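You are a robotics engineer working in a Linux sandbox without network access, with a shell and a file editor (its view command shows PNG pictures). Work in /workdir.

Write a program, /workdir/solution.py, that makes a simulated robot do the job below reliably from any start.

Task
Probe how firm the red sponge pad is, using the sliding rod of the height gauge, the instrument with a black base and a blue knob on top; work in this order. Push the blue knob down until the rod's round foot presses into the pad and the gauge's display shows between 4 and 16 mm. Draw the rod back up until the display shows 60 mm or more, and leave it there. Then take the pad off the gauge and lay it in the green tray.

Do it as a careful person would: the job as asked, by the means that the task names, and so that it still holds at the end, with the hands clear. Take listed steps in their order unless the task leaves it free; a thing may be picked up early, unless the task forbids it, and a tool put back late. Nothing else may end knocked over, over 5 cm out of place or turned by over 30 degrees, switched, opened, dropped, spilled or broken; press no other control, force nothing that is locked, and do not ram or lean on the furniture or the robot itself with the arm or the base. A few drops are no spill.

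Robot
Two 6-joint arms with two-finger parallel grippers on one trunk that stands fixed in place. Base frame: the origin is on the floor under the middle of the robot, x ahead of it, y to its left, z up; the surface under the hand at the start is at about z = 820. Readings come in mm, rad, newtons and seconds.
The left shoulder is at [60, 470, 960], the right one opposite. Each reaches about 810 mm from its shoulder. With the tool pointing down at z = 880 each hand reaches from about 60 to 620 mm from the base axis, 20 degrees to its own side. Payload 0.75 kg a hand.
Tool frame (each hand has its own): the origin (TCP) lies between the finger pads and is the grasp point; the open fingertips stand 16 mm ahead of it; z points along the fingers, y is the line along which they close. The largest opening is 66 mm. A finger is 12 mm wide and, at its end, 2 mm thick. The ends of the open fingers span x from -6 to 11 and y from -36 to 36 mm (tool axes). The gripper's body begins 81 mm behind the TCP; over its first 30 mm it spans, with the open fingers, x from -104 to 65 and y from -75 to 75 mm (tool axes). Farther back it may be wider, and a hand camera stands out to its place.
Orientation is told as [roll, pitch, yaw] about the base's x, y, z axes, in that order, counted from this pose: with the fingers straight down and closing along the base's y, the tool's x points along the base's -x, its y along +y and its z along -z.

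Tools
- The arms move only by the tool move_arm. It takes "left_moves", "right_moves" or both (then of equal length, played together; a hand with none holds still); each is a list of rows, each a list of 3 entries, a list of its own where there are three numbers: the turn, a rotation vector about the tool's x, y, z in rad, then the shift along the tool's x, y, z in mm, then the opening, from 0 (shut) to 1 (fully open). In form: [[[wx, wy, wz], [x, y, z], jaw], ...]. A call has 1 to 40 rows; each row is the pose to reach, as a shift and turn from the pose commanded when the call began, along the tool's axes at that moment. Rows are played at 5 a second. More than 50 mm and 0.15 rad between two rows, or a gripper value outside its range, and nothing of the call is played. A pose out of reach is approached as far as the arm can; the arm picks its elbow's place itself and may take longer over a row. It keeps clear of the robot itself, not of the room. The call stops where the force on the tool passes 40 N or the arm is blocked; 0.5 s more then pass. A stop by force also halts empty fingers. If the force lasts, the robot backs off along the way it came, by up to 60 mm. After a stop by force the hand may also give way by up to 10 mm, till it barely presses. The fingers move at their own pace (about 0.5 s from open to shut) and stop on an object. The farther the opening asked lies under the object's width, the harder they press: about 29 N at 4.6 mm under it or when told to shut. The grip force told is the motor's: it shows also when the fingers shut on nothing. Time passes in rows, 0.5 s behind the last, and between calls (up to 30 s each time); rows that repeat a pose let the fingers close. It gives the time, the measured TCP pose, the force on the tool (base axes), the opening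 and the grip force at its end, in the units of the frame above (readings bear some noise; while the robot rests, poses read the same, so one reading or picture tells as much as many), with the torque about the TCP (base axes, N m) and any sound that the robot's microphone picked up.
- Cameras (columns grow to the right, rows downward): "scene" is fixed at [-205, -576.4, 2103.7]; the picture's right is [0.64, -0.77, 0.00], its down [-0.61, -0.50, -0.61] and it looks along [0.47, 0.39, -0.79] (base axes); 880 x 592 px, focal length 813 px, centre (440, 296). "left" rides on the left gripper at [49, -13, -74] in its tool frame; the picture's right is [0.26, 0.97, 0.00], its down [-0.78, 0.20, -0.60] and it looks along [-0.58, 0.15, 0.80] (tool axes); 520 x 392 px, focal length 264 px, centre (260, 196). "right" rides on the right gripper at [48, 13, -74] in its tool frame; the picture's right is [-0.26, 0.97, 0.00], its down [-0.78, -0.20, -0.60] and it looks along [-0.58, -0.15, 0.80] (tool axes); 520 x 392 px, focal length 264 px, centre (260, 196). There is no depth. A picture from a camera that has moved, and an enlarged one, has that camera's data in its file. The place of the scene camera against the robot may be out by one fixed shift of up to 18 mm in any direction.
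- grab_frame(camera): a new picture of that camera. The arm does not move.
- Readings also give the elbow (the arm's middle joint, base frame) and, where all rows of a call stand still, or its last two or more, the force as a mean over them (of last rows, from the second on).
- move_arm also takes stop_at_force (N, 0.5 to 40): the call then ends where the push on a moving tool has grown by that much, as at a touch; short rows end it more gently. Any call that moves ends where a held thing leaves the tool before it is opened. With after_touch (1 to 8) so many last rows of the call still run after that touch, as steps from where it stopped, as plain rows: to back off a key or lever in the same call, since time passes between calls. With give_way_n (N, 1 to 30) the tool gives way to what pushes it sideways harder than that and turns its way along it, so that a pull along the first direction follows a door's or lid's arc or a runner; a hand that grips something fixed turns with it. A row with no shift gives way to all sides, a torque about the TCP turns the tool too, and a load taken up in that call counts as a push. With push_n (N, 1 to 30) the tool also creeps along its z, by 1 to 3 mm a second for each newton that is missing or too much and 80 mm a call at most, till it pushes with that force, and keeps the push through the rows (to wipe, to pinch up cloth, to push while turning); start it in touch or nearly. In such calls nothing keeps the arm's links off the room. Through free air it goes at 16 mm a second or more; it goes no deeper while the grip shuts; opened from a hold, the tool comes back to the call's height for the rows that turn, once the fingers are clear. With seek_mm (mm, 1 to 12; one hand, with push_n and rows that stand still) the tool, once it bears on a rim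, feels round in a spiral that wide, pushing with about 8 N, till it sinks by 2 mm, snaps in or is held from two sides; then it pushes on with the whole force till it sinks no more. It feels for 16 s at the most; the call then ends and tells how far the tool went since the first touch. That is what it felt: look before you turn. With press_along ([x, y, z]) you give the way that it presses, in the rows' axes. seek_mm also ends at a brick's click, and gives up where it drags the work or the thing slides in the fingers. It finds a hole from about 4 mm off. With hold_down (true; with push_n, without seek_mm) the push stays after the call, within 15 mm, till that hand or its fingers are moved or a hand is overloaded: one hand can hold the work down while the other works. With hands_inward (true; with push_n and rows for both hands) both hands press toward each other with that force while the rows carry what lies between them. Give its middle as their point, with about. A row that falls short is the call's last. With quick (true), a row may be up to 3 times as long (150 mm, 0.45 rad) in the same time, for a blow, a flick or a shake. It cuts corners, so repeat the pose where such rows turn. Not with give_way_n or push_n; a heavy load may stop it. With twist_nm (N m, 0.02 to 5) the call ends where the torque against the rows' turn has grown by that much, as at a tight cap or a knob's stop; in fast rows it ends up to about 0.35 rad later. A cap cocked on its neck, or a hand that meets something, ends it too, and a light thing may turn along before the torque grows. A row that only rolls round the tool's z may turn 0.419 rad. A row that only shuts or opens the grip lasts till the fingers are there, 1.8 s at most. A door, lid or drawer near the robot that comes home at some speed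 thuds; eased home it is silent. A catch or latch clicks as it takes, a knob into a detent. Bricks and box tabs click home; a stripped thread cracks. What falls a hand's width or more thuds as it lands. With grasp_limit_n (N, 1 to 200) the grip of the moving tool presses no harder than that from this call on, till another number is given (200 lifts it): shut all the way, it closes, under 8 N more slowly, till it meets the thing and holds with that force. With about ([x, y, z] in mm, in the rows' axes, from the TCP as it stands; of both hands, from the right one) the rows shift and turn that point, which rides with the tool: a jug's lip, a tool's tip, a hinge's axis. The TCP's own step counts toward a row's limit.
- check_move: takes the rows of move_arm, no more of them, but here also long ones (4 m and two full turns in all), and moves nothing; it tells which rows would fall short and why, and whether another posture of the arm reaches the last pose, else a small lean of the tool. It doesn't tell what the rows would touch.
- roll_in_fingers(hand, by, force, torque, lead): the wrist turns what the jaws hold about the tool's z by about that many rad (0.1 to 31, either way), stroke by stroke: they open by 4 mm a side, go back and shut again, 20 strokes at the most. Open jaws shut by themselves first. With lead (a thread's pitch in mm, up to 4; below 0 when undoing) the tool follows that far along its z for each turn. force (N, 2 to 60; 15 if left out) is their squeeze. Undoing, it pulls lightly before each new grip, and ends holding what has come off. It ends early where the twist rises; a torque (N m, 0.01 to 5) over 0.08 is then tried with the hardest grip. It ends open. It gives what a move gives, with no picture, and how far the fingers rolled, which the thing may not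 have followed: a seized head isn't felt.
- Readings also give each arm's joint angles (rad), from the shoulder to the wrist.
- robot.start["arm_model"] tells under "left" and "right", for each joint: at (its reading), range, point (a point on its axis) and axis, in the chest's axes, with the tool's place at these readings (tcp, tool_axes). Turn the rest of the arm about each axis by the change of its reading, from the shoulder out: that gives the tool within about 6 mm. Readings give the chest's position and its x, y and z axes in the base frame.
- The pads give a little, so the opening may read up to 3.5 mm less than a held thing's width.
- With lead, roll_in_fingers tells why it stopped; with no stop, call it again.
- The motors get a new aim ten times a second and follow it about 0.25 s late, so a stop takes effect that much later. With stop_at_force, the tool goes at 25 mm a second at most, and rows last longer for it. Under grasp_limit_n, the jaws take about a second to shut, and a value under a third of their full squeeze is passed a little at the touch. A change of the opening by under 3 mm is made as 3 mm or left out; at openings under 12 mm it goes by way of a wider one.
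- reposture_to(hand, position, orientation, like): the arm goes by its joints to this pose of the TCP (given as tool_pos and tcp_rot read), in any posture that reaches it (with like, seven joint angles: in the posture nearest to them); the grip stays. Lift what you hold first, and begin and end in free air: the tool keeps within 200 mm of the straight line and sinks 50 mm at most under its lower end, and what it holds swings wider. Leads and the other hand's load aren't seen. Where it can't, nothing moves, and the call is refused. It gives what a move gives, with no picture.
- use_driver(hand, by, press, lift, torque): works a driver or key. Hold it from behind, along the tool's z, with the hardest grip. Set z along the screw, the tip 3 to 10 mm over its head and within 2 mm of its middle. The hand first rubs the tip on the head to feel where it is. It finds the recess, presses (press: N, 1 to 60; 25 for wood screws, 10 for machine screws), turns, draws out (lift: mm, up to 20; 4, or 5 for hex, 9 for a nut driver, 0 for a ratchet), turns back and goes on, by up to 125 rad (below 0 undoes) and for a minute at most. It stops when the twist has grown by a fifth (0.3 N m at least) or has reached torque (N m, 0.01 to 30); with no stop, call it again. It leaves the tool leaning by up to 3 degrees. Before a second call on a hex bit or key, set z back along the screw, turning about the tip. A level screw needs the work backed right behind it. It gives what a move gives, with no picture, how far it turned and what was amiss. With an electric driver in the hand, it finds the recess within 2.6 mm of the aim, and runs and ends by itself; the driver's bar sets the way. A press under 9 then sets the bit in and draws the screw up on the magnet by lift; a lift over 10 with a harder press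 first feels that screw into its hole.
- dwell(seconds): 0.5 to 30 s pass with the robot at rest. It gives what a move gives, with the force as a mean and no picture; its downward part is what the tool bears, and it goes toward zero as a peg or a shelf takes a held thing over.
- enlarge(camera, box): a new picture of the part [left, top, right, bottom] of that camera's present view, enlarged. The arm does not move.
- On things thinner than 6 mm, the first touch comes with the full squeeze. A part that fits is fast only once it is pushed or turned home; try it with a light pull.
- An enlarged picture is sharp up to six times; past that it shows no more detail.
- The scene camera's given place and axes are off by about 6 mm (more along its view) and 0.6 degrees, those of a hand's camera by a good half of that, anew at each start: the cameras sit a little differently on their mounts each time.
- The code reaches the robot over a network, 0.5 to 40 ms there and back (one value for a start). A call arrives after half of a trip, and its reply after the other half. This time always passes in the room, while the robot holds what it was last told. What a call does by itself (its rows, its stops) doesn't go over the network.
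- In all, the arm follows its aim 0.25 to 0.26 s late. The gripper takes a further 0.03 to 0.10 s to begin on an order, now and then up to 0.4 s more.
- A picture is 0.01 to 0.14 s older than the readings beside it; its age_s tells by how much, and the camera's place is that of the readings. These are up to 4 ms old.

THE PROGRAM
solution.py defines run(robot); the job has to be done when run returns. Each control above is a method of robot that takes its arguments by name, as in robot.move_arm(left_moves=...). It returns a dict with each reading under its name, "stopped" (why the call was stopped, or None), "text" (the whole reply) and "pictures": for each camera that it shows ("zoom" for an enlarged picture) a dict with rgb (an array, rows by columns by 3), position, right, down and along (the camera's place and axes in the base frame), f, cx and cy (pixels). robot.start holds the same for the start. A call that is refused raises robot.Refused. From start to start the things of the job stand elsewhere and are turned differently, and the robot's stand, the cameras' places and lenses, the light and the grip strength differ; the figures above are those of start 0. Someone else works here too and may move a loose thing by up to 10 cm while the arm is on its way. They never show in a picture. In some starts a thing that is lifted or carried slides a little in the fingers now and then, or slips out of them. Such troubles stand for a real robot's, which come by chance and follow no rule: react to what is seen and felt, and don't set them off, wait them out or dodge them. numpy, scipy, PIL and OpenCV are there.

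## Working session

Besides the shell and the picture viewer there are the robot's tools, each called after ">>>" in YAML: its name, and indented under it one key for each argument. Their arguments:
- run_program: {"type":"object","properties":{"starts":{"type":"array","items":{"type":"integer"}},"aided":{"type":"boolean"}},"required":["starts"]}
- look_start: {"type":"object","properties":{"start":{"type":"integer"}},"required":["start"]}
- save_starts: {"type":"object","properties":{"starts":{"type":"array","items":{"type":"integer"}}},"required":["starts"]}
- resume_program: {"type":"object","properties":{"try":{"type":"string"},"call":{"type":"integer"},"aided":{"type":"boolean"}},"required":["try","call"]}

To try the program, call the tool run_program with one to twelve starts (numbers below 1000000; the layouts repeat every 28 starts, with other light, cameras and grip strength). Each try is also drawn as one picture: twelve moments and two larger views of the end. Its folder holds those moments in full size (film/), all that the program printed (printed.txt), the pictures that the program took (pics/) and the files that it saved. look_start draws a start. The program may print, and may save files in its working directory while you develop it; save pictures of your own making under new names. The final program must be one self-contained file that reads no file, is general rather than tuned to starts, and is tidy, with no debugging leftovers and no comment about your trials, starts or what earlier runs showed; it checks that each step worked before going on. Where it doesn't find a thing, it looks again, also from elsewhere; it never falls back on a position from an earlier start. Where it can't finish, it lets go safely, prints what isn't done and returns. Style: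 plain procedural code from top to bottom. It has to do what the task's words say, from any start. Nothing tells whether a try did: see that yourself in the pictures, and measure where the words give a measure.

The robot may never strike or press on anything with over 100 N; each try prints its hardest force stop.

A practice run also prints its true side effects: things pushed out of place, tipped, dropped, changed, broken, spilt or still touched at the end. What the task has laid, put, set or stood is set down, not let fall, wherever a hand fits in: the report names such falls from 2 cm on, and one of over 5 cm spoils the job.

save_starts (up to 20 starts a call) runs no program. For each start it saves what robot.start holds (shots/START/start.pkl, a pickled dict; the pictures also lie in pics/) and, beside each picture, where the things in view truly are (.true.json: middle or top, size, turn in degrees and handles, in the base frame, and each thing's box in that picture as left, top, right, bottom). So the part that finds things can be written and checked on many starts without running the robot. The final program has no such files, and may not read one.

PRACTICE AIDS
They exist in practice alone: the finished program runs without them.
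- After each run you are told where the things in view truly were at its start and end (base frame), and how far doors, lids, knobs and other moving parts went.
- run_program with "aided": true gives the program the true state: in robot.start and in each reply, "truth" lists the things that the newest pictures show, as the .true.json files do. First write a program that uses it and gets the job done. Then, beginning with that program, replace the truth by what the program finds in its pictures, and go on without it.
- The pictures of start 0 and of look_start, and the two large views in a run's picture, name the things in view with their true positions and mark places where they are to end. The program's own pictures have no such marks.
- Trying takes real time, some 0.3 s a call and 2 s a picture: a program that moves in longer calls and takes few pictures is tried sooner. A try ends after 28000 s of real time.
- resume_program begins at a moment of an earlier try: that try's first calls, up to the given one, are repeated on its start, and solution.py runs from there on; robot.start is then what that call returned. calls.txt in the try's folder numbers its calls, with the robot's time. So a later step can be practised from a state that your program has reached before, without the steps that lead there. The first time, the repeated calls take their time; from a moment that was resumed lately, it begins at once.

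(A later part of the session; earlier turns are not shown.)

```bash
cd /workdir && ls && cat build.sh && wc -l src/*.py && cat src/a_head.py src/b_geom.py src/e_plan.py
```

```text
build.sh
dev
main.py
pics
runs
shots
solution.py
src
start0
summ.py
#!/bin/sh
cd /workdir
cat src/a_head.py src/a_digits.py src/b_geom.py src/c_vis.py src/d_ocr.py src/e_plan.py src/f_act.py > main.py
cp main.py solution.py
for f in "$@"; do cat $f >> solution.py; done
python3 -m pyflakes main.py 2>/dev/null; python3 -c "import solution"
   20 src/a_digits.py
   51 src/a_head.py
   66 src/b_geom.py
  215 src/c_vis.py
   51 src/d_ocr.py
  140 src/e_plan.py
  385 src/f_act.py
   59 src/z_debug.py
  987 total
"""Probe the red sponge pad with the height gauge, then lay the pad in the green tray.

Lengths are in mm and angles in degrees. A pose is a pair (position, 3x3 matrix of axes).
The scene camera tells roughly where things are; the hands' own cameras guide the last stretch.
"""
import itertools
import re
from types import SimpleNamespace

import cv2
import numpy as np
from scipy.ndimage import map_coordinates
from scipy.optimize import least_squares
from scipy.spatial.transform import Rotation

TABLE_Z = 820.0
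UP = np.array([0.0, 0.0, 1.0])

# The pad and the tray, each about its own middle. A box is its lowest and its highest corner.
PAD = np.array([99.0, 67.0, 16.0])
TRAY = np.array([260.0, 190.0, 40.0])
TRAY_INSIDE, TRAY_FLOOR = np.array([122.0, 87.0]), 3.0
TRAY_BOXES = np.array([
    [[122, -95, -20], [130, 95, 20]], [[-130, -95, -20], [-122, 95, 20]],
    [[-130, 87, -20], [130, 95, 20]], [[-130, -95, -20], [130, -87, 20]]])

# The gauge, from the table under its rod, with x from the display to the column.
KNOB = np.array([28.0, 28.0, 17.0])
KNOB_AT_ZERO, ROD_TRAVEL = 259.3, 70.0
DISPLAY = np.array([-15.0, 0.0, 215.0])
PAD_SEAT = np.array([-20.0, 0.0, 48.0])
GAUGE_BOXES = np.array([
    [[-68, -80, 0], [122, 80, 40]], [[-30, -30, 100], [30, 30, 120]], [[-15, -36, 188], [15, 36, 242]],
    [[-14, -14, 120], [14, 14, 340]], [[15, -25, 40], [115, 25, 280]]])

# The robot. The fingers' outlines and the balls that fill half an open hand are in tool axes.
SHOULDERS = {'right': np.array([60.0, -470.0, 960.0]), 'left': np.array([60.0, 470.0, 960.0])}
ARM_LINK, WRIST_REACH = 303.0, 585.0
WRIST = np.array([0.0, 0.0, -200.0])
FINGERTIP = np.array([3.5, 0.0, 16.5])
FINGER_OUTLINES = np.array([
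    [[15.4, -33, -5.7], [8.6, -33, 16.5], [-1.7, -33, 16.5], [-5.5, -33, -1.2]],
    [[14.2, 33, 1.7], [8.8, 33, 16.6], [-1.6, 33, 16.7], [-3.3, 33, -4.0]]])
HAND_BALLS = np.array([
    [3.5, 33, 12, 5], [4, 35, -4, 9], [5, 38, -25, 12], [5, 42, -52, 16], [0, 55, -96, 22],
    [0, 15, -100, 35], [47, 13, -84, 20], [-55, 0, -106, 26], [-92, 10, -97, 14], [0, 0, -170, 45]])

# The pad is as wide as the open jaws, so it is pinched across a corner.
PINCH_DEPTH, PINCH_HEIGHT, PINCH_JAW = 27.0, -2.0, 0.5
CARRY_Z = TABLE_Z + TRAY[2] + PAD[2] / 2 + 28


# ---------------------------------------------------------------- geometry

def unit(v):
    return np.asarray(v, float) / np.linalg.norm(v)


def turn(axis, degrees):
    return Rotation.from_euler(axis, degrees, degrees=True).as_matrix()


def heading(v):
    return np.degrees(np.arctan2(v[1], v[0]))


def pointing(azimuth, dip):
    """Axes of a tool that points to the azimuth, dip degrees below level, camera underneath."""
    return turn('z', azimuth) @ turn('y', dip + 90)


def placed(pose, points):
    """Points given in the pose's own frame, in the base frame."""
    return pose[0] + np.asarray(points, float) @ pose[1].T


def local(pose, points):
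    """Points given in the base frame, in the pose's own frame."""
    return (points - pose[0]) @ pose[1]


def project(cam, points):
    d = np.asarray(points, float) - cam['position']
    uv = np.stack([d @ cam['right'], d @ cam['down']], -1) / np.maximum(d @ cam['along'], 1)[..., None]
    return uv * cam['f'] + [cam['cx'], cam['cy']]


def rays(cam, uv):
    xy = (np.asarray(uv, float) - [cam['cx'], cam['cy']]) / cam['f']
    return cam['along'] + xy @ np.array([cam['right'], cam['down']])


def cast(cam, uv, z):
    """The points at height z that the pixels show."""
    d = rays(cam, uv)
    return cam['position'] + d * (z - cam['position'][2]) / d[..., 2:]


def within_reach(point):
    return min(np.linalg.norm(point - shoulder) for shoulder in SHOULDERS.values()) < 830


def rounded_block(size, corner, edge=0.0):
    """Points that span a block with rounded corners and edges."""
    points = []
    for signs in itertools.product((1, -1), repeat=3):
        for a, b in itertools.product(np.linspace(0, np.pi / 2, 7), np.linspace(0, np.pi / 2, 3)):
            r = corner - edge + edge * np.cos(b)
            bulge = [r * np.cos(a), r * np.sin(a), edge * np.sin(b)]
            points.append((size / 2 - [corner, corner, edge] + bulge) * signs)
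    return np.unique(np.round(points, 3), axis=0)


PAD_SHAPE = rounded_block(PAD, 6, 1.5)
TRAY_SHAPE = rounded_block(TRAY, 14)
KNOB_SHAPE = rounded_block(KNOB, KNOB[0] / 2)


# ---------------------------------------------------------------- choosing where the hand goes

def support_z(job, point):
    """Height of what a thing at that point would lie on."""
    low, high = GAUGE_BOXES[0]
    on_gauge = local(job.gauge, point)[:2]
    if np.all((on_gauge > low[:2]) & (on_gauge < high[:2])):
        return TABLE_Z + high[2]
    return TABLE_Z + TRAY_FLOOR * np.all(np.abs(local(job.tray, point)[:2]) < TRAY_INSIDE)


def room_in_tray(job, centres, axes):
    """Least distance from the tray's walls of a pad at each of the centres."""
    half = np.abs(PAD_SHAPE @ axes.T @ job.tray[1]).max(0)[:2]
    return (TRAY_INSIDE - half - np.abs(local(job.tray, centres)[..., :2])).min(-1)


def clearance(job, tool, above):
    """Least distance of the open hand from the parts of gauge and tray that rise over that height."""
    balls = np.vstack([HAND_BALLS, HAND_BALLS * [1, -1, 1, 1]])
    centres = tool[0][..., None, :] + balls[:, :3] @ tool[1].T
    gaps = []
    for pose, boxes in ((job.gauge, GAUGE_BOXES), (job.tray, TRAY_BOXES)):
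        points = local(pose, centres)
        for low, high in boxes[pose[0][2] + boxes[:, 1, 2] > above]:
            beyond = np.maximum(0, np.maximum(low - points, points - high))
            gaps.append((np.linalg.norm(beyond, axis=-1) - balls[:, 3]).min(-1))
    return np.min(gaps, axis=0)


def strain(hand, tool):
    """A cost for the arm's posture; huge where it is out of reach or the wrist may wind up.

    The wrist winds up to its stops where the tool passes through the forearm's line or over it.
    """
    arm = placed(tool, WRIST) - SHOULDERS[hand]
    length, azimuth = np.linalg.norm(arm, axis=-1), np.radians(heading(arm.T))
    slope = np.arccos(np.minimum(1, length / 2 / ARM_LINK)) - np.arcsin(arm[..., 2] / length)
    x, y, z = tool[1][:, 2]
    ahead, aside = x * np.cos(azimuth) + y * np.sin(azimuth), y * np.cos(azimuth) - x * np.sin(azimuth)
    bend = np.hypot(aside, np.maximum(0, -z * np.cos(slope) - ahead * np.sin(slope)))
    askew = np.abs((heading(tool[1][:, 1]) - 90 - np.degrees(azimuth) + 180) % 360 - 180)
    cost = 0.1 * np.maximum(0, length - 530) + 10 * (askew / 60) ** 2 + 60 * np.maximum(0, 0.35 - bend)
    return np.where((length > 200) & (length < WRIST_REACH) & (askew < 100) & (bend > 0.18), cost, 1000)


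def passable(hand, poses):
    """Whether the arm can follow straight moves through all these poses."""
    for (start, axes), (end, end_axes) in zip(poses, poses[1:]):
        spin = Rotation.from_matrix(axes.T @ end_axes).as_rotvec()
        for part in np.linspace(0.1, 1, 12):
            tool = start + part * (end - start), axes @ Rotation.from_rotvec(part * spin).as_matrix()
            if strain(hand, tool) > 500:
                return False
    return True


def pinch_pose(pad, pinch, back=0.0, up=0.0):
    """Pose of the tool for a pinch: its fingertips' place, azimuth and dip in the pad's frame."""
    tip, azimuth, dip = pinch
    axes = pad[1] @ pointing(azimuth, dip)
    return placed(pad, tip) - axes @ (FINGERTIP + [0, 0, back]) + up * UP, axes


def choose_pinch(job, pad, hands):
    """The hand, and the pinch at a corner of the pad, with the most room and the least strain."""
    underside = placed(pad, PAD_SHAPE)[:, 2].min()
    options = []
    for hand, corner, dip in itertools.product(hands, itertools.product((1, -1), repeat=2), range(10, 91, 10)):
        tip = np.r_[corner * (PAD[:2] / 2 - PINCH_DEPTH / np.sqrt(2)), PINCH_HEIGHT]
        pinch = tip, heading(-np.array(corner)), dip
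        tool = pinch_pose(pad, pinch)
        slope = np.degrees(np.arcsin(np.clip(-tool[1][2, 2], -1, 1)))
        room = min(clearance(job, pinch_pose(pad, pinch, back, back / 2), underside + 8) for back in (0, 20, 40))
        if slope > 33 and room > -4 and passable(hand, [job.home[hand], pinch_pose(pad, pinch, 120, 50), tool]):
            cost = strain(hand, tool) - 2 * min(room, 15) + 0.3 * abs(dip - 45) + 20 * hands.index(hand)
            options.append((cost, hand, pinch))
    cost, hand, pinch = min(options, key=lambda option: option[0], default=(1000, None, None))
    if cost > 500:
        raise Trouble('no corner of the pad can be reached')
    return hand, pinch


def at_carry_height(pose):
    return np.r_[pose[0][:2], CARRY_Z], pose[1]


def choose_spot(job, hand, pinch, centres, room_at):
    """The best of these centres for the pinched pad, as its pose and the pinch there, or None."""
    tip, azimuth, dip = pinch
    outward = heading(centres.mean(0) - SHOULDERS[hand])
    best, best_cost = None, 500
    for swing, steeper in itertools.product(range(-50, 51, 10), range(-10, 21, 5)):
        if not 38 < dip + steeper <= 90:
            continue
        axes = turn('z', outward + swing - azimuth)
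        tool = pinch_pose((centres, axes), (tip, azimuth, dip + steeper))
        room, gap = room_at(centres, axes), clearance(job, tool, TABLE_Z + 10)
        cost = strain(hand, tool) - np.minimum(room, 35) - np.minimum(gap, 20) - 0.05 * room + 0.4 * abs(steeper)
        cost[(room < 15) | (gap < 8)] = 1000
        k = np.argmin(cost)
        hover = pinch_pose(at_carry_height((centres[k] + job.offset[hand], axes)), pinch)
        if cost[k] < best_cost and passable(hand, [tool_pose(job, hand), hover, (tool[0][k], tool[1])]):
            best, best_cost = ((centres[k], axes), (tip, azimuth, dip + steeper)), cost[k]
    return best


def spot_in_tray(job, hand, pinch):
    height = TRAY_FLOOR + (PAD[2] - TRAY[2]) / 2
    centres = placed(job.tray, [[x, y, height] for x in range(-72, 73, 6) for y in range(-40, 41, 5)])
    return choose_spot(job, hand, pinch, centres, lambda at, axes: room_in_tray(job, at, axes))


def spot_on_table(job, hand, pinch):
    """A place between gauge and tray where the other hand can take the pad over."""
    other = SHOULDERS['left' if hand == 'right' else 'right']
    centres = np.linspace(before_gauge(job), job.tray[0], 40) * [1, 1, 0] + (TABLE_Z + PAD[2] / 2) * UP

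    def room_at(at, _):
        from_tray = np.linalg.norm(np.maximum(0, np.abs(local(job.tray, at)) - TRAY / 2), axis=1)
        from_gauge = np.linalg.norm((at - job.gauge[0])[:, :2], axis=1)
        return np.min([from_tray - 100, from_gauge - 140, 700 - np.linalg.norm(at - other, axis=1)], axis=0)

    return choose_spot(job, hand, pinch, centres, room_at)


def spot_on_gauge(job, hand, pinch):
    """The pad's seat under the foot, with the pad turned so that the hand stays in front."""
    tip, azimuth, _ = pinch
    options = [((placed(job.gauge, PAD_SEAT), job.gauge[1] @ turn('z', yaw)), (tip, azimuth, 40))
               for yaw in range(0, 360, 90) if np.cos(np.radians(yaw + azimuth)) > 0]
    best = min(options, key=lambda spot: strain(hand, pinch_pose(*spot)))
    return best if strain(hand, pinch_pose(*best)) < 500 else None


def before_gauge(job):
    """The point in front of the gauge by way of which the pad goes in and out."""
    return placed(job.gauge, [-140, 0, CARRY_Z - TABLE_Z])
```

```bash
cd /workdir && cat src/f_act.py src/z_debug.py
```

```text
# ---------------------------------------------------------------- moving and looking

def tool_pose(job, hand):
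    tilt = Rotation.from_euler('xyz', job.readings[hand + '_tcp_rot']).as_matrix()
    return np.array(job.readings[hand + '_tool_pos'], float), tilt @ turn('y', 180)


def move(job, hand, pose, step=40.0, rest=0):
    """One straight move by as much as the hand reads away from the pose."""
    tool = tool_pose(job, hand)
    shift, spin = local(tool, pose[0]), Rotation.from_matrix(tool[1].T @ pose[1]).as_rotvec()
    count = int(np.clip(np.ceil(max(np.linalg.norm(shift) / step, np.linalg.norm(spin) / 0.14)), 1, 35))
    rows = [[(spin * k / count).tolist(), (shift * k / count).tolist(), float(job.jaw[hand])] for k in range(1, count + 1)]
    reply = job.robot.move_arm(**{hand + '_moves': rows + rows[-1:] * rest})
    job.readings.update(reply)
    if 'held thing left' in (reply['stopped'] or ''):
        return False
    if reply['stopped']:
        raise Trouble(f"the {hand} arm {reply['stopped']}")
    return True


def settle(job, hand, pose, within, step=40.0):
    """Moves again while the soft joints leave the hand off the pose."""
    for _ in range(4):
        move(job, hand, pose, step)
        if np.linalg.norm(tool_pose(job, hand)[0] - pose[0]) < within:
            return


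def shift_hand(job, hand, by, step=40.0, rest=0):
    position, axes = tool_pose(job, hand)
    move(job, hand, (position + by, axes), step, rest)


def set_jaw(job, hand, opening):
    job.jaw[hand] = opening
    shift_hand(job, hand, np.zeros(3), rest=3)


def park(job, hand):
    if np.linalg.norm(tool_pose(job, hand)[0] - job.home[hand][0]) > 40:
        move(job, hand, job.home[hand])


def let_go(job, hand):
    """Opens the hand, lifts it off what it was at, and draws it back."""
    if job.jaw[hand] < 1:
        set_jaw(job, hand, 1.0)
    position, axes = tool_pose(job, hand)
    if np.linalg.norm(position - job.home[hand][0]) > 40:
        settle(job, hand, (position + 28 * UP, axes), 10, step=15)
        shift_hand(job, hand, -100 * axes[:, 2])


def hand_picture(job, hand):
    """A picture of the hand's camera, placed rightly against the fingers."""
    pic = job.robot.grab_frame(camera=hand)['pictures'][hand]
    cam, tool = job.cameras[hand], tool_pose(job, hand)
    axes = {axis: tool[1] @ cam[axis] for axis in ('right', 'down', 'along')}
    return {**pic, **axes, 'position': placed(tool, cam['position']), 'rise': 30.0}


def scene_picture(job):
    return {**job.robot.grab_frame(camera='scene')['pictures']['scene'], 'rise': 0.1}


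def aim_camera(job, hand, eye, target):
    """Brings the hand's camera to the eye, looking between the fingertips at the target."""
    sight = unit(target - eye)
    axes = pointing(heading(sight), 30 - np.degrees(np.arcsin(sight[2])))
    move(job, hand, (eye - axes @ job.cameras[hand]['position'], axes))


def calibrate(job, hand):
    """Finds the place of the hand's camera; tries another background if the fingers show badly."""
    pic = job.robot.start['pictures'][hand]
    results = [calibrate_camera(pic, tool_pose(job, hand), hand)]
    while results[-1][1] < 0.7 and len(results) < 3:
        shift_hand(job, hand, np.array([30, -0.15 * SHOULDERS[hand][1], 0]), rest=2)
        pic = job.robot.grab_frame(camera=hand)['pictures'][hand]
        results.append(calibrate_camera(pic, tool_pose(job, hand), hand))
    job.cameras[hand] = max(results, key=lambda result: result[1])[0]
    park(job, hand)


def search(job, name, find):
    """Looks for a thing with the scene camera, then with the arms aside, then with their cameras."""
    found = find(scene_picture(job))
    if found is None:
        for hand, (position, axes) in job.home.items():
            move(job, hand, (position + [-60, 0.3 * position[1], 60], axes))
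        found = find(scene_picture(job))
        for hand in job.home:
            park(job, hand)
    for hand, ahead in itertools.product(job.home, (150, 0)):
        if found is None:
            position = job.home[hand][0]
            eye = position * [1, 0.6, 1] + [-40, 0, 120]
            aim_camera(job, hand, eye, np.array([position[0] + 100 + ahead, 0.2 * position[1], TABLE_Z + ahead]))
            found = find(hand_picture(job, hand))
            park(job, hand)
    if found is None:
        raise Trouble(f'the {name} is not to be seen')
    return found


def find_tray(pic):
    return find_lying(pic, 'green', TRAY_SHAPE, TABLE_Z + TRAY[2] / 2)


def find_pad(job, pic):
    pad = find_lying(pic, 'red', PAD_SHAPE, TABLE_Z + 28)
    return pad and (find_lying(pic, 'red', PAD_SHAPE, support_z(job, pad[0]) + PAD[2] / 2) or pad)


def survey(job):
    """With the hands parked, finds gauge, tray and pad anew; returns the pad's pose."""
    for hand in job.home:
        park(job, hand)
    pic = scene_picture(job)
    job.gauge = (find_gauge(pic, job.reading) or job.gauge
                 or search(job, 'height gauge', lambda other: find_gauge(other, job.reading)))
    job.tray = find_tray(pic) or search(job, 'green tray', find_tray)
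    return find_pad(job, pic) or search(job, 'red pad', lambda other: find_pad(job, other))


# ---------------------------------------------------------------- working the gauge

def read_display(job):
    """Reads the display with the left hand's camera, from one viewpoint after another."""
    display = placed(job.gauge, DISPLAY)
    for eye in (None, [-250, 190, 45], [-200, 170, 90], [-190, 190, 20]):
        if eye is not None:
            aim_camera(job, 'left', placed(job.gauge, DISPLAY + eye), display)
        elif np.linalg.norm(tool_pose(job, 'left')[0] - job.home['left'][0]) < 100:
            continue
        cam = job.cameras['left']
        middle = project(cam, local(tool_pose(job, 'left'), display))
        for zoom in (4, 6, 2.5):
            half = np.array(cam['rgb'].shape[1::-1]) / 2 / zoom
            box = np.r_[middle - half, middle + half].round().astype(int).tolist()
            value = display_value(job.robot.enlarge(camera='left', box=box)['pictures']['zoom'], job.gauge)
            if value is not None and value <= ROD_TRAVEL + 1:
                job.reading = value
                return value
    raise Trouble('the display can not be read')


def holds_knob(job):
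    return job.jaw['right'] == 0 and abs(job.readings['right_grip_width'] - KNOB[0]) < 8


def grip_knob(job):
    """Takes the knob from the front, steering by the right hand's camera."""
    axes = job.gauge[1] @ pointing(-8, 22)
    seen = placed(job.gauge, (KNOB_AT_ZERO + job.reading) * UP)
    knob = seen + job.offset['right']
    for back in (90, 55, 28):
        settle(job, 'right', (knob - back * axes[:, 2], axes), back / 6)
        knob = refine_knob(hand_picture(job, 'right'), knob)
        if knob is None:
            raise Trouble('the knob is not where it was seen')
    settle(job, 'right', (knob - 2 * axes[:, 0], axes), 2.5, step=15)
    set_jaw(job, 'right', 0.0)
    if not holds_knob(job):
        raise Trouble('the fingers missed the knob')
    job.offset['right'] = (knob - seen) * [1, 1, 0]


def slide_knob(job, by):
    """Moves the held knob up or down and returns what the display shows then."""
    shift_hand(job, 'right', by * UP, step=10, rest=1)
    if not holds_knob(job):
        raise Trouble('the knob slipped out of the fingers')
    return read_display(job)


def slide_rod(job, low, high):
    """Moves the held knob till the display shows a value between low and high."""
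    for _ in range(6):
        if low <= job.reading <= high or low <= slide_knob(job, (low + high) / 2 - job.reading) <= high:
            return
    raise Trouble(f'the display stays at {job.reading} mm')


def press_pad(job):
    """Presses the foot well into the pad. Tells whether the pad was felt to hold the rod back."""
    read_display(job)
    grip_knob(job)
    slide_rod(job, PAD[2] + 1, PAD[2] + 7)
    for _ in range(6):
        before = job.reading
        if slide_knob(job, -8) < 13.5:
            break
    if not 4 < job.reading < 15.5:
        raise Trouble(f'the display shows {job.reading} mm with the rod pressed down')
    print(f'Rod pressed down: the display shows {job.reading:.1f} mm.')
    return before - job.reading < 4


def raise_rod(job):
    """Leaves the rod drawn up, and checks that it stays there untouched."""
    if holds_knob(job) or read_display(job) < 62:
        if not holds_knob(job):
            grip_knob(job)
        slide_rod(job, 64.5, 69)
        let_go(job, 'right')
        if read_display(job) < 62:
            raise Trouble(f'the rod sank back to {job.reading} mm')
    print(f'Rod drawn up: the display shows {job.reading:.1f} mm.')


# ---------------------------------------------------------------- handling the pad

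def is_level(pad):
    return pad[1][2, 2] > np.cos(np.radians(12))


def approach_pad(job, seen, hands):
    """Goes to where a hand's camera has a clear view of the pad. Returns hand, pinch and pad's pose."""
    hand, pinch = choose_pinch(job, seen, hands)
    pad = seen[0] + job.offset[hand], seen[1]
    for _ in range(3):
        move(job, hand, pinch_pose(pad, pinch, 120, 50))
        settle(job, hand, pinch_pose(pad, pinch, 80, 20), 12)
        pad, share = refine_pad(hand_picture(job, hand), pad, roughly=True)
        if share < 0.4 or np.linalg.norm(pad[0] - seen[0] - job.offset[hand]) > 45:
            raise Trouble('the pad is not where it was seen')
        if is_level(pad):
            break
        leaning = seen[0] + UP * (np.ptp(placed(pad, PAD_SHAPE)[:, 2]) - PAD[2]) / 2, pad[1]
        tried, pinch = pinch, choose_pinch(job, leaning, [hand])[1]
        if pinch[1] == tried[1]:
            break
    return hand, pinch, pad


def pinch_pad(job, seen, hands):
    """Pinches a corner of the pad, steering by the hand's camera. Returns the hand and the pinch."""
    hand, pinch, pad = approach_pad(job, seen, hands)
    for back, up in ((40, 22), (20, 14)):
        move(job, hand, pinch_pose(pad, pinch, back, up), step=15)
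        nearer, share = refine_pad(hand_picture(job, hand), pad)
        if share < 0.2 or np.linalg.norm(nearer[0] - pad[0]) > 12:
            raise Trouble('the pad has moved')
        if share > 0.7:
            pad = nearer
    move(job, hand, pinch_pose(pad, pinch, 5, 6), step=15)
    settle(job, hand, pinch_pose(pad, pinch), 2.5, step=15)
    if is_level(pad):
        job.offset[hand] = pad[0] - seen[0]
    for opening in (0.75, PINCH_JAW):
        set_jaw(job, hand, opening)
    job.holder = hand
    check_hold(job)
    return hand, pinch


def check_hold(job):
    """Sees that there is red between the fingertips."""
    pic = hand_picture(job, job.holder)
    gap = placed(tool_pose(job, job.holder), FINGERTIP + list(itertools.product((-3, 3), (-9, 9), (-4, 0))))
    region = filled(pic['rgb'].shape[:2], project(pic, gap)) > 0
    if colour_of(pic['rgb'], 'red')[0][region].mean() < 0.3:
        job.holder = None
        raise Trouble('the pad is not in the fingers')


def bring_pad(job, hand, pad, pinch, within):
    """Brings the held pad to a pose given as the scene camera would see it."""
    settle(job, hand, pinch_pose((pad[0] + job.offset[hand], pad[1]), pinch), within, step=25)


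def shift_pad(job, seen, spot_for, hands):
    """Takes the pad and lays it on the spot chosen for it, or where the other hand can go on."""
    hand, pinch = pinch_pad(job, seen, hands)
    job.laid = False
    level = turn('z', heading(seen[1][:, 0]))
    backward = level @ turn('z', pinch[1]) @ [-20, 0, 0]
    on_gauge = np.linalg.norm((seen[0] - job.gauge[0])[:2]) < 130
    bring_pad(job, hand, at_carry_height((seen[0] + backward * on_gauge, level)), pinch, 6)
    check_hold(job)
    if on_gauge or spot_for is spot_on_gauge:
        bring_pad(job, hand, (before_gauge(job), level), pinch, 10)
        check_hold(job)

    planned_for = None
    for _ in range(5):
        job.tray = find_tray(scene_picture(job)) or job.tray
        if planned_for is not None and np.abs(placed(job.tray, TRAY_SHAPE).mean(0) - planned_for).max() < 8:
            break
        planned_for = job.tray[0]
        spot = spot_for(job, hand, pinch) or spot_on_table(job, hand, pinch)
        if spot is None:
            raise Trouble('there is no place within reach for the pad')
        bring_pad(job, hand, at_carry_height(spot[0]), pinch, 8)
        check_hold(job)

    pinch = pinch[:2] + spot[1][2:]
    for up, within in ((22, 8), (2, 4)):
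        bring_pad(job, hand, (spot[0][0] + up * UP, spot[0][1]), pinch, within)
    job.holder, job.laid = None, True
    let_go(job, hand)


def set_down(job):
    """Lowers a pad that is still held onto what is under it."""
    hand, job.holder = job.holder, None
    if hand:
        position, axes = tool_pose(job, hand)
        tip = placed((position, axes), FINGERTIP) - job.offset[hand]
        rest = max(support_z(job, tip + ahead * axes[:, 2]) for ahead in (0, 50)) + PAD[2] / 2
        settle(job, hand, (position + UP * min(0, rest - tip[2]), axes), 6, step=15)


# ---------------------------------------------------------------- the job

def lies_under_foot(job, pad):
    return np.linalg.norm((pad[0] - placed(job.gauge, PAD_SEAT))[:2]) < 30


def probe_pad(job):
    """Presses the rod into the pad, after putting the pad back if it is not under the foot."""
    pad = survey(job)
    if not lies_under_foot(job, pad):
        print('The pad is not under the foot; putting it back.')
        raise_rod(job)
        shift_pad(job, survey(job), spot_on_gauge, ['right', 'left'])
        if not lies_under_foot(job, survey(job)):
            raise Trouble('the pad is not under the foot')
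    if not press_pad(job):
        raise_rod(job)
        if not lies_under_foot(job, survey(job)):
            raise Trouble('the foot came down beside the pad')


def stow_pad(job):
    """Lays the pad in the tray, by way of the table if one hand can't reach both."""
    for _ in range(3):
        pad = survey(job)
        if job.laid and room_in_tray(job, *pad) > -4:
            print('The pad lies in the tray.')
            return
        hands = sorted(SHOULDERS, key=lambda hand: np.linalg.norm(job.tray[0] - SHOULDERS[hand]))
        shift_pad(job, pad, spot_in_tray, hands)
    raise Trouble('the pad does not lie in the tray')


def withdraw(job):
    """Sets down what is held, lets go and parks both hands, as far as they will go."""
    moves = [(set_down, [])] + [(action, [hand]) for hand in job.home for action in (let_go, park)]
    for action, arguments in moves:
        try:
            action(job, *arguments)
        except (Trouble, job.robot.Refused) as trouble:
            print(f'While withdrawing: {trouble}.')


def run(robot):
    job = SimpleNamespace(
        robot=robot, readings=dict(robot.start), cameras={}, gauge=None, tray=None,
        jaw={hand: 1.0 for hand in SHOULDERS}, offset={hand: np.zeros(3) for hand in SHOULDERS},
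        reading=ROD_TRAVEL, holder=None, laid=False)
    job.home = {hand: tool_pose(job, hand) for hand in SHOULDERS}
    for hand in SHOULDERS:
        calibrate(job, hand)

    steps = [('press the rod into the pad', probe_pad), ('draw the rod back up', raise_rod),
             ('lay the pad in the tray', stow_pad), ('see that the rod is still up', raise_rod)]
    for number, (name, step) in enumerate(steps):
        for _ in range(5):
            try:
                step(job)
                break
            except (Trouble, robot.Refused) as trouble:
                print(f'Trying to {name}: {trouble}.')
                withdraw(job)
        else:
            print('Not done: ' + '; '.join(name for name, _ in steps[number:]) + '.')
            return
    for hand in SHOULDERS:
        park(job, hand)
    print('Done.')


import pickle as _pk
np.set_printoptions(suppress=True, precision=1, linewidth=220)
_T = {}; _L = []
def _wrap(name, after):
    f = globals()[name]
    def g(*a, **k):
        try:
            r = f(*a, **k)
        except Trouble as e:
            after(None, *a, **k); print('   !!', name, e); raise
        after(r, *a, **k)
        if name in ('refine_pad', 'refine_knob', 'display_value', 'hand_picture'): _L.append((name, _T['n'], a if name != 'hand_picture' else (a[1], tool_pose(*a)), k, r, _T.get('scouring pad')))
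        return r
    globals()[name] = g
def _ypr(R): return Rotation.from_matrix(R).as_euler('xyz', degrees=True)
def _m(r, job, hand, pose, step=0, rest=0):
    p, R = tool_pose(job, hand); d = job.readings
    print(f" [{_T['n']}] t={d['time']:.1f}", hand[0], 'to', pose[0], 'err', p - pose[0], np.degrees(Rotation.from_matrix(R @ pose[1].T).as_rotvec()), 'F', d[hand + '_wrist_force'], 'w', d[hand + '_grip_width'], d[hand + '_grasp_force'], 'j', np.degrees(d[hand + '_joint angles'])[4:].round(), (d['stopped'] or '')[:90], [l[:120] for l in d['text'].split('\n') if 'reach' in l or 'sound' in l or 'hear' in l] or '')
_wrap('move', _m)
_fs = fit_shape
def fit_shape(*a, **k):
    r = _fs(*a, **k); _T.setdefault('sh', []).append(round(float(r[1]), 2)); return r
def _sh():
    return _T.pop('sh', [])
def _tp():
    t = _T.get('scouring pad'); return '' if not t else f"TRUE {t['centre']} {[c[2] for c in t.get('corners', [])]}"
_wrap('refine_pad', lambda r, pic, pad, roughly=False: print(f" [{_T['n']}]   pad", r[0][0], r[0][0] - pad[0], _ypr(r[0][1]), _sh(), _tp()))
_wrap('refine_knob', lambda r, pic, k: print(f" [{_T['n']}]   knob", r, None if r is None else r - k, _sh()))
_wrap('find_lying', lambda r, pic, c, s, z: print(f" [{_T['n']}]   find", c, r and (r[0], round(heading(r[1][:, 0]), 1)), max(_sh(), default=None)))
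_wrap('find_gauge', lambda r, pic, c: print(f" [{_T['n']}]   gauge", r and (r[0], round(heading(r[1][:, 0]), 1))))
_wrap('display_value', lambda r, pic, g: print(f" [{_T['n']}]   display", r))
_wrap('calibrate_camera', lambda r, pic, t, h: print('   cam', h, r[0]['position'], r[1]))
_wrap('choose_pinch', lambda r, *a: print('   pinch', r))
_wrap('check_hold', lambda r, job: print(f" [{_T['n']}]   hold", job.holder, 'offset', job.offset.get(job.holder), _tp()))
def _sp(r, job, hand, pinch, centres, room_at):
    if r is None: print('   spot none'); return
    t = pinch_pose(*r)
    print('   spot', r[0][0], 'yaw', round(heading(r[0][1][:, 0])), 'dip', r[1][2], 'room', room_at(r[0][0][None], r[0][1]), 'gap', round(float(clearance(job, t, 830))), 'strain', round(float(strain(hand, t)), 1))
_wrap('choose_spot', _sp)
_wrap('hand_picture', lambda *a: 0)
class _R:
    def __init__(s, r): s.r = r; s.start = r.start; s.Refused = r.Refused; _T['n'] = 0
    def __getattr__(s, n):
        def f(**k):
            r = getattr(s.r, n)(**k); _T['n'] += 1
            for t in r.get('truth', []) if r.get('pictures') else []: _T[t['name']] = t
            return r
        return f
_run = run
def run(robot):
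    import io, contextlib
    out = io.StringIO()
    try:
        with contextlib.redirect_stdout(out): _run(_R(robot))
    finally:
        open('trace.txt', 'w').write(out.getvalue()); _pk.dump(_L, open('log.pkl', 'wb'))
        print('\n'.join(l for l in out.getvalue().split('\n') if not l.startswith(' ')))
```

```bash
cd /workdir && cat src/c_vis.py src/d_ocr.py; cut -c1-200 src/a_digits.py
```

```text
# ---------------------------------------------------------------- finding things in a picture

def sample(image, uv):
    return map_coordinates(image, [uv[..., 1] - 0.5, uv[..., 0] - 0.5], order=1, mode='nearest')


def colour_of(rgb, colour, near=None):
    """Mask of the pixels of that colour, and an image that steps sharply at their border.

    With the mask of a region, what is much paler than the colour in there (reflections) is left out.
    """
    r, g, b = cv2.GaussianBlur(np.float32(rgb), (0, 0), 0.8).transpose(2, 0, 1)
    if colour == 'red':
        purity, least, image = (r - np.maximum(g, b) - np.abs(g - b)) / (r + 25), 0.15, r - 0.6 * (g + b)
    elif colour == 'green':
        purity, least, image = (g - np.maximum(r, b)) / (g + 25), 0.15, g - np.maximum(r, b)
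    else:
        purity, least, image = (b - np.maximum(r, g)) / (b + 25), 0.2, b - r
    if near is not None and np.any(purity * near > least):
        least = max(least, 0.64 * np.median(purity[purity * near > least]))
        purity = cv2.GaussianBlur(purity, (0, 0), 1.2)
    return purity > least, image


def blobs(mask):
    """Outlines of the mask's patches, the largest first."""
    found = cv2.findContours(np.uint8(mask), cv2.RETR_EXTERNAL, cv2.CHAIN_APPROX_NONE)[0]
    return [c[:, 0] + 0.5 for c in sorted(found, key=cv2.contourArea, reverse=True) if len(c) >= 16]


def area(outline):
    return cv2.contourArea(np.float32(outline[:, :2]))


def silhouette(uv):
    return uv[cv2.convexHull(np.float32(uv), returnPoints=False)[:, 0]]


def filled(shape, uv):
    return cv2.fillConvexPoly(np.zeros(shape, np.float32), np.int32(np.round(silhouette(uv))), 1)


def steepest(image, points, normals, steps):
    """The points moved along their normals to where the image rises, and by how much it does."""
    profile = sample(image, points[:, None] + steps[None, :, None] * normals[:, None])
    weight = np.clip(np.gradient(profile, axis=1), 0, None) ** 2
    offset = weight @ steps / (weight.sum(1) + 1e-9)
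    return points + normals * offset[:, None], profile[:, -1] - profile[:, 0]


def fine_outline(outlines, image):
    """Some hundred points of the outlines, to a part of a pixel, none from the picture's border."""
    points = []
    for outline in outlines:
        along = np.roll(outline, -4, 0) - np.roll(outline, 4, 0)
        normals = along[:, ::-1] * [-1, 1] / (np.linalg.norm(along, axis=1)[:, None] + 1e-9)
        normals *= np.sign(((outline - outline.mean(0)) * normals).sum())
        inside = np.all((outline > 2) & (outline < np.array(image.shape[::-1]) - 2), axis=1)
        points.append(steepest(-image, outline, normals, np.arange(-4, 2.6, 0.25))[0][inside])
    points = np.vstack(points)
    return points[::len(points) // 300 + 1]


def outside_by(uv, outline):
    """How far each point of the outline lies outside the silhouette of uv."""
    hull = silhouette(uv)
    sides = np.roll(hull, -1, 0) - hull
    normals = sides[:, ::-1] * [1, -1] / (np.linalg.norm(sides, axis=1)[:, None] + 1e-9)
    return (outline @ normals.T - (hull * normals).sum(1)).max(1)


def fit_shape(cam, outline, shape, pose, rise=100.0, tilt=5.0):
    """The pose, near the given one, in which the shape's silhouette follows the outline.

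    rise and tilt say how far it may leave the given height and slope. Returns that pose
    and the share of the outline that it explains.
    """
    def changed(x):
        return pose[0] + x[:3], pose[1] @ Rotation.from_rotvec(x[3:], degrees=True).as_matrix()

    def gaps(x):
        return outside_by(project(cam, placed(changed(x), shape)), outline)

    def misfit(x, scale):
        gap = gaps(x)
        softened = scale * np.sign(gap) * np.sqrt(np.log1p((gap / scale) ** 2))
        return np.r_[softened * np.where(gap > 0, 1.4, 1), x[2] / rise, x[3:5] / tilt, x[5] / 200]

    x = np.zeros(6)
    if len(outline) < 10:
        return pose, 0.0
    for scale in (5, 1):
        x = least_squares(misfit, x, args=(scale,), max_nfev=60).x
    gap = gaps(x)
    return changed(x), np.mean(np.abs(gap) < 1.5) - np.mean(gap > 3)


def find_lying(pic, colour, shape, z):
    """Pose of the coloured thing within reach that lies about level at height z, or None."""
    mask, image = colour_of(pic['rgb'], colour)
    length, width = np.ptp(shape, axis=0)[:2]
    patches = []
    for outline in blobs(mask):
        points = cast(pic, outline, z)
        cover = area(points) / length / width
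        if 0.04 < cover < 2 and within_reach(points.mean(0)):
            patches.append((outline, points.mean(0), cover))
    best, best_share = None, 0.35
    for middle in [middle for _, middle, cover in patches if cover > 0.25]:
        parts = [outline for outline, at, _ in patches if np.linalg.norm(at - middle) < 0.7 * length]
        (x, y), _, angle = cv2.minAreaRect(np.float32(cast(pic, np.vstack(parts), z)[:, :2]))
        for yaw in angle + np.arange(0, 180, 45):
            guess = np.array([x, y, z]), turn('z', yaw)
            pose, share = fit_shape(pic, fine_outline(parts, image), shape, guess, pic['rise'], 0.05)
            if share > best_share:
                best, best_share = (np.r_[pose[0][:2], z], pose[1]), share
    return best


def match_knob(pic, mask, knob, within):
    """The best match for the knob's silhouette near where that point shows: its score and place."""
    middle = project(pic, knob)
    rim = project(pic, knob + KNOB_SHAPE) - middle
    n = int(np.abs(rim).max() * 1.3) + 2
    inner = filled((2 * n + 1, 2 * n + 1), rim + n)
    outer = filled(inner.shape, 1.3 * rim + n) - inner
    scores = cv2.filter2D(np.float32(mask), -1, inner / inner.sum() - outer / outer.sum())
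    depth = (knob - pic['position']) @ pic['along']
    v, u = np.indices(scores.shape) + 0.5
    scores[np.hypot(u - middle[0], v - middle[1]) > within * pic['f'] / depth] = -1
    k = np.argmax(scores)
    return scores.flat[k], pic['position'] + depth * rays(pic, [u.flat[k], v.flat[k]])


def find_gauge(pic, reading):
    """Pose of the gauge, known by a blue knob with a line of lit text under it, or None."""
    z = TABLE_Z + KNOB_AT_ZERO + reading
    mask = colour_of(pic['rgb'], 'blue')[0]
    lit = colour_of(pic['rgb'], 'green')[0] & (pic['rgb'][..., 1] > 70)
    lit = cast(pic, np.argwhere(lit)[:, ::-1] + 0.5, TABLE_Z + DISPLAY[2])[:, :2]
    best, best_score = None, 0.45
    for outline in blobs(mask):
        points = cast(pic, outline, z)
        if not (0.5 < area(points) / KNOB[0] ** 2 < 3 and within_reach(points.mean(0))):
            continue
        score, knob = match_knob(pic, mask, points.mean(0), KNOB[0] / 2)
        text = lit[np.linalg.norm(lit - knob[:2], axis=1) < 55]
        if score > best_score and len(text) > 12:
            spread, directions = np.linalg.eigh(np.cov(text.T))
            if 10 ** 2 < spread[1] < 22 ** 2 and spread[0] < spread[1] / 2:
                back = directions[:, 0] * np.sign(directions[:, 0] @ (knob - pic['position'])[:2])
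                best, best_score = (np.r_[knob[:2], TABLE_Z], turn('z', heading(back))), score
    return best


def refine_knob(pic, knob):
    """Where a hand's picture shows the knob that is expected near that point, or None."""
    mask, image = colour_of(pic['rgb'], 'blue')
    guesses = [pic['position'] + (knob - pic['position']) * k for k in (0.8, 0.9, 1, 1.1, 1.25)]
    score, knob = max((match_knob(pic, mask, guess, 50) for guess in guesses), key=lambda m: m[0])
    outlines = blobs(mask * filled(mask.shape, project(pic, knob + 1.3 * KNOB_SHAPE)))
    if score < 0.4 or not outlines:
        return None
    pose, share = fit_shape(pic, fine_outline(outlines[:1], image), KNOB_SHAPE, (knob, np.eye(3)))
    return pose[0] if share > 0.6 else knob


def refine_pad(pic, pad, roughly=False):
    """Pose of the pad that a hand's picture shows near the given one, and how well it fits."""
    expected = silhouette(project(pic, placed(pad, PAD_SHAPE)))
    mask, image = colour_of(pic['rgb'], 'red', filled(pic['rgb'].shape[:2], expected))
    slack = (45 if roughly else 10) * pic['f'] / np.linalg.norm(pad[0] - pic['position'])
    parts = [outline for outline in blobs(mask) if area(outline) > 0.06 * area(expected)
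             and outside_by(expected, outline.mean(0)[None])[0] < slack]
    if sum(map(area, parts)) < 0.25 * area(expected):
        return pad, 0.0
    guesses = [pad]
    if roughly:
        middle = (parts[0].min(0) + parts[0].max(0)) / 2
        centre = pic['position'] + (pad[0] - pic['position']) @ pic['along'] * rays(pic, middle)
        slopes = [np.eye(3)] + [turn(axis, angle) for axis in 'xy' for angle in (-25, 25)]
        guesses += [(centre, pad[1] @ slope) for slope in slopes]
    fits = [fit_shape(pic, fine_outline(parts, image), PAD_SHAPE, guess) for guess in guesses]
    return max(fits, key=lambda fit: fit[1] + fit[0][1][:, 2] @ pad[1][:, 2])


def calibrate_camera(pic, tool, hand):
    """A hand camera's place in tool axes, set right by how the open fingers show, and how surely."""
    cam = {**pic, **{axis: pic[axis] @ tool[1] for axis in ('right', 'down', 'along')},
           'position': local(tool, pic['position'])}
    grey = cv2.GaussianBlur(np.float32(pic['rgb']).mean(2), (0, 0), 0.6)
    grey /= np.percentile(grey, 75) + 1e-6
    points, normals = [], []
    for corners in FINGER_OUTLINES * [1, 1 if hand == 'right' else -1, 1]:
        uv = project(cam, corners)
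        for k in range(3):
            normal = unit(uv[k + 1] - uv[k])[::-1] * [1, -1]
            normals += [normal * np.sign(normal @ (uv[k:k + 2].mean(0) - uv.mean(0)))] * 10
            points += [corners[k] + s * (corners[k + 1] - corners[k]) for s in np.linspace(0.15, 0.85, 10)]
    points, normals = np.array(points), np.array(normals)

    shifts = np.array(list(itertools.product(np.arange(-9, 9.1, 0.75), repeat=3)))
    uv = project(cam, points - shifts[:, None])
    contrast = np.clip(sample(grey, uv + 2 * normals) - sample(grey, uv - 2 * normals), -0.4, 0.4)
    shift = shifts[np.argmax(contrast.mean(1))]
    edges, step = steepest(grey, project(cam, points - shift), normals, np.arange(-4, 4.1, 0.25))
    clear = step > 0.25

    def misfit(s):
        return np.r_[((project(cam, points - s) - edges) * normals).sum(1)[clear], 0.1 * s]

    cam['position'] = cam['position'] + least_squares(misfit, shift, loss='soft_l1', f_scale=0.4).x
    return cam, clear.mean()


# ---------------------------------------------------------------- reading the display

def glyphs_in(ink, level):
    """The characters of a level line of text, each cut out tightly, from left to right."""
    marked = ink > level
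    ends = np.flatnonzero(np.diff(np.r_[0, marked.any(0), 0])).reshape(-1, 2)
    cuts = []
    for left, right in ends:
        rows = np.flatnonzero(marked[:, left:right].any(1))
        cuts.append(ink[rows[0]:rows[-1] + 1, left:right])
    return cuts


def character(glyph, line_height):
    """The digit, point or m that the glyph is, or a question mark."""
    if len(glyph) < 0.4 * line_height:
        return '.'
    if glyph.shape[1] > len(glyph) and len(glyph) < 0.9 * line_height:
        return 'm'
    small = cv2.resize(glyph, DIGITS.shape[:0:-1], interpolation=cv2.INTER_AREA)
    likeness = [np.corrcoef(small.ravel(), digit.ravel())[0, 1] for digit in DIGITS]
    return str(np.argmax(likeness)) if max(likeness) > 0.75 else '?'


def display_lines(pic, gauge):
    """Brightness in each green window near the gauge's display, as if seen from straight ahead."""
    side, up = np.meshgrid(np.arange(90, -90, -0.25), np.arange(70, -70, -0.25))
    uv = project(pic, placed(gauge, DISPLAY + np.stack([0 * side, side, up], -1)))
    front = cv2.remap(pic['rgb'], np.float32(uv - 0.5), None, cv2.INTER_LINEAR)
    bright = cv2.GaussianBlur(np.float32(front).mean(2), (0, 0), 0.6)
    for window in blobs(colour_of(front, 'green')[0])[:3]:
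        middle, size, angle = cv2.minAreaRect(np.float32(window))
        if max(size) > 160 and min(size) > 30:
            level = cv2.getRotationMatrix2D(middle, (angle + 45) % 90 - 45, 1)
            line = cv2.getRectSubPix(cv2.warpAffine(bright, level, bright.shape[::-1]),
                                     (int(max(size) * 0.96), int(max(size) * 0.25)), middle)
            dark, light = np.percentile(line, [20, 97])
            yield (line - dark) / (light - dark + 1e-6)


def display_value(pic, gauge):
    """The number that the gauge's display shows in the picture, or None."""
    votes = []
    for ink in display_lines(pic, gauge):
        for level in (0.45, 0.55, 0.65, 0.75):
            glyphs = glyphs_in(ink, level)
            text = ''.join(character(glyph, max(map(len, glyphs))) for glyph in glyphs)
            votes += re.findall(r'^(\d\d?\.\d\d)mm?$', text)
    return float(max(votes, key=votes.count)) if votes else None

# The display's digits 0 to 9, in four shades.
DIGIT_ROWS = """
    .-+##+-. .-+##-.. .-+##+-. .-+##+-. ....+#+. -######- ..++#+-. +######+ .-+##++. .-+##+-.
    -+#####- -+###-.. -######- -######- ...+##+. +##++++- .+#####- +######+ -##++##- -######-
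    -#+--+#+ +++##-.. +#+--+#+ +#+--+#+ ..-###+. +#+..... -##--++- .-.--+#+ +#+..+#+ +#+--+#+
    +#+..-#+ -.-##-.. ---..-#+ ---..+#+ ..+#+#+. +#+..... +#+..... ....-#+- +#+..+#+ ##-..+#+
    ##-..-## ..-##-.. .....+#+ ...--+#- .-#+-#+. +#++#+-. +#++++-. ....+#-. -##--+#- ##-..+##
    ##-..-## ..-##-.. ....+##- ..-###+. .++.-#+. +######- #######- ...-#+.. .+####+. +#+--###
    ##-..-## ..-##-.. ..-+##-. ..-+##+- -#-.-#+. +++--+#+ ##+--+#+ ...##-.. -+#++##- -#######
    ##-..-#+ ..-##-.. .-+#+-.. ....-+#+ ##--+#+- .....-## ##-..-## ..-#+... +#+..+#+ .-++--#+
    +#-..+#+ ..-##-.. .+#+-... -+-..-## ######## --...-## +#+..-## ..+#+... ##-..-## .....+#+
    +#+--+#- ..-##-.. +##----- +#+..+## ---++#+- +#+--+#+ +#+--+#+ .-##-... +#+..+#+ -+-.-##-
    -#####+. +++###++ #######+ +######+ ....-#+. +######- -######- .-##-... +##++##+ +#####+.
    .-+##+-. ++##+##+ ++##+#++ .++##++. ....-#+. .++#++-. .-+##+-. .-#+.... .-+##+-. .+###+-."""
DIGITS = np.reshape(['.-+#'.index(shade) for shade in ''.join(DIGIT_ROWS.split())], (12, 10, 8)).swapaxes(0, 1)


class Trouble(Exception):
    """A step did not work out."""
```

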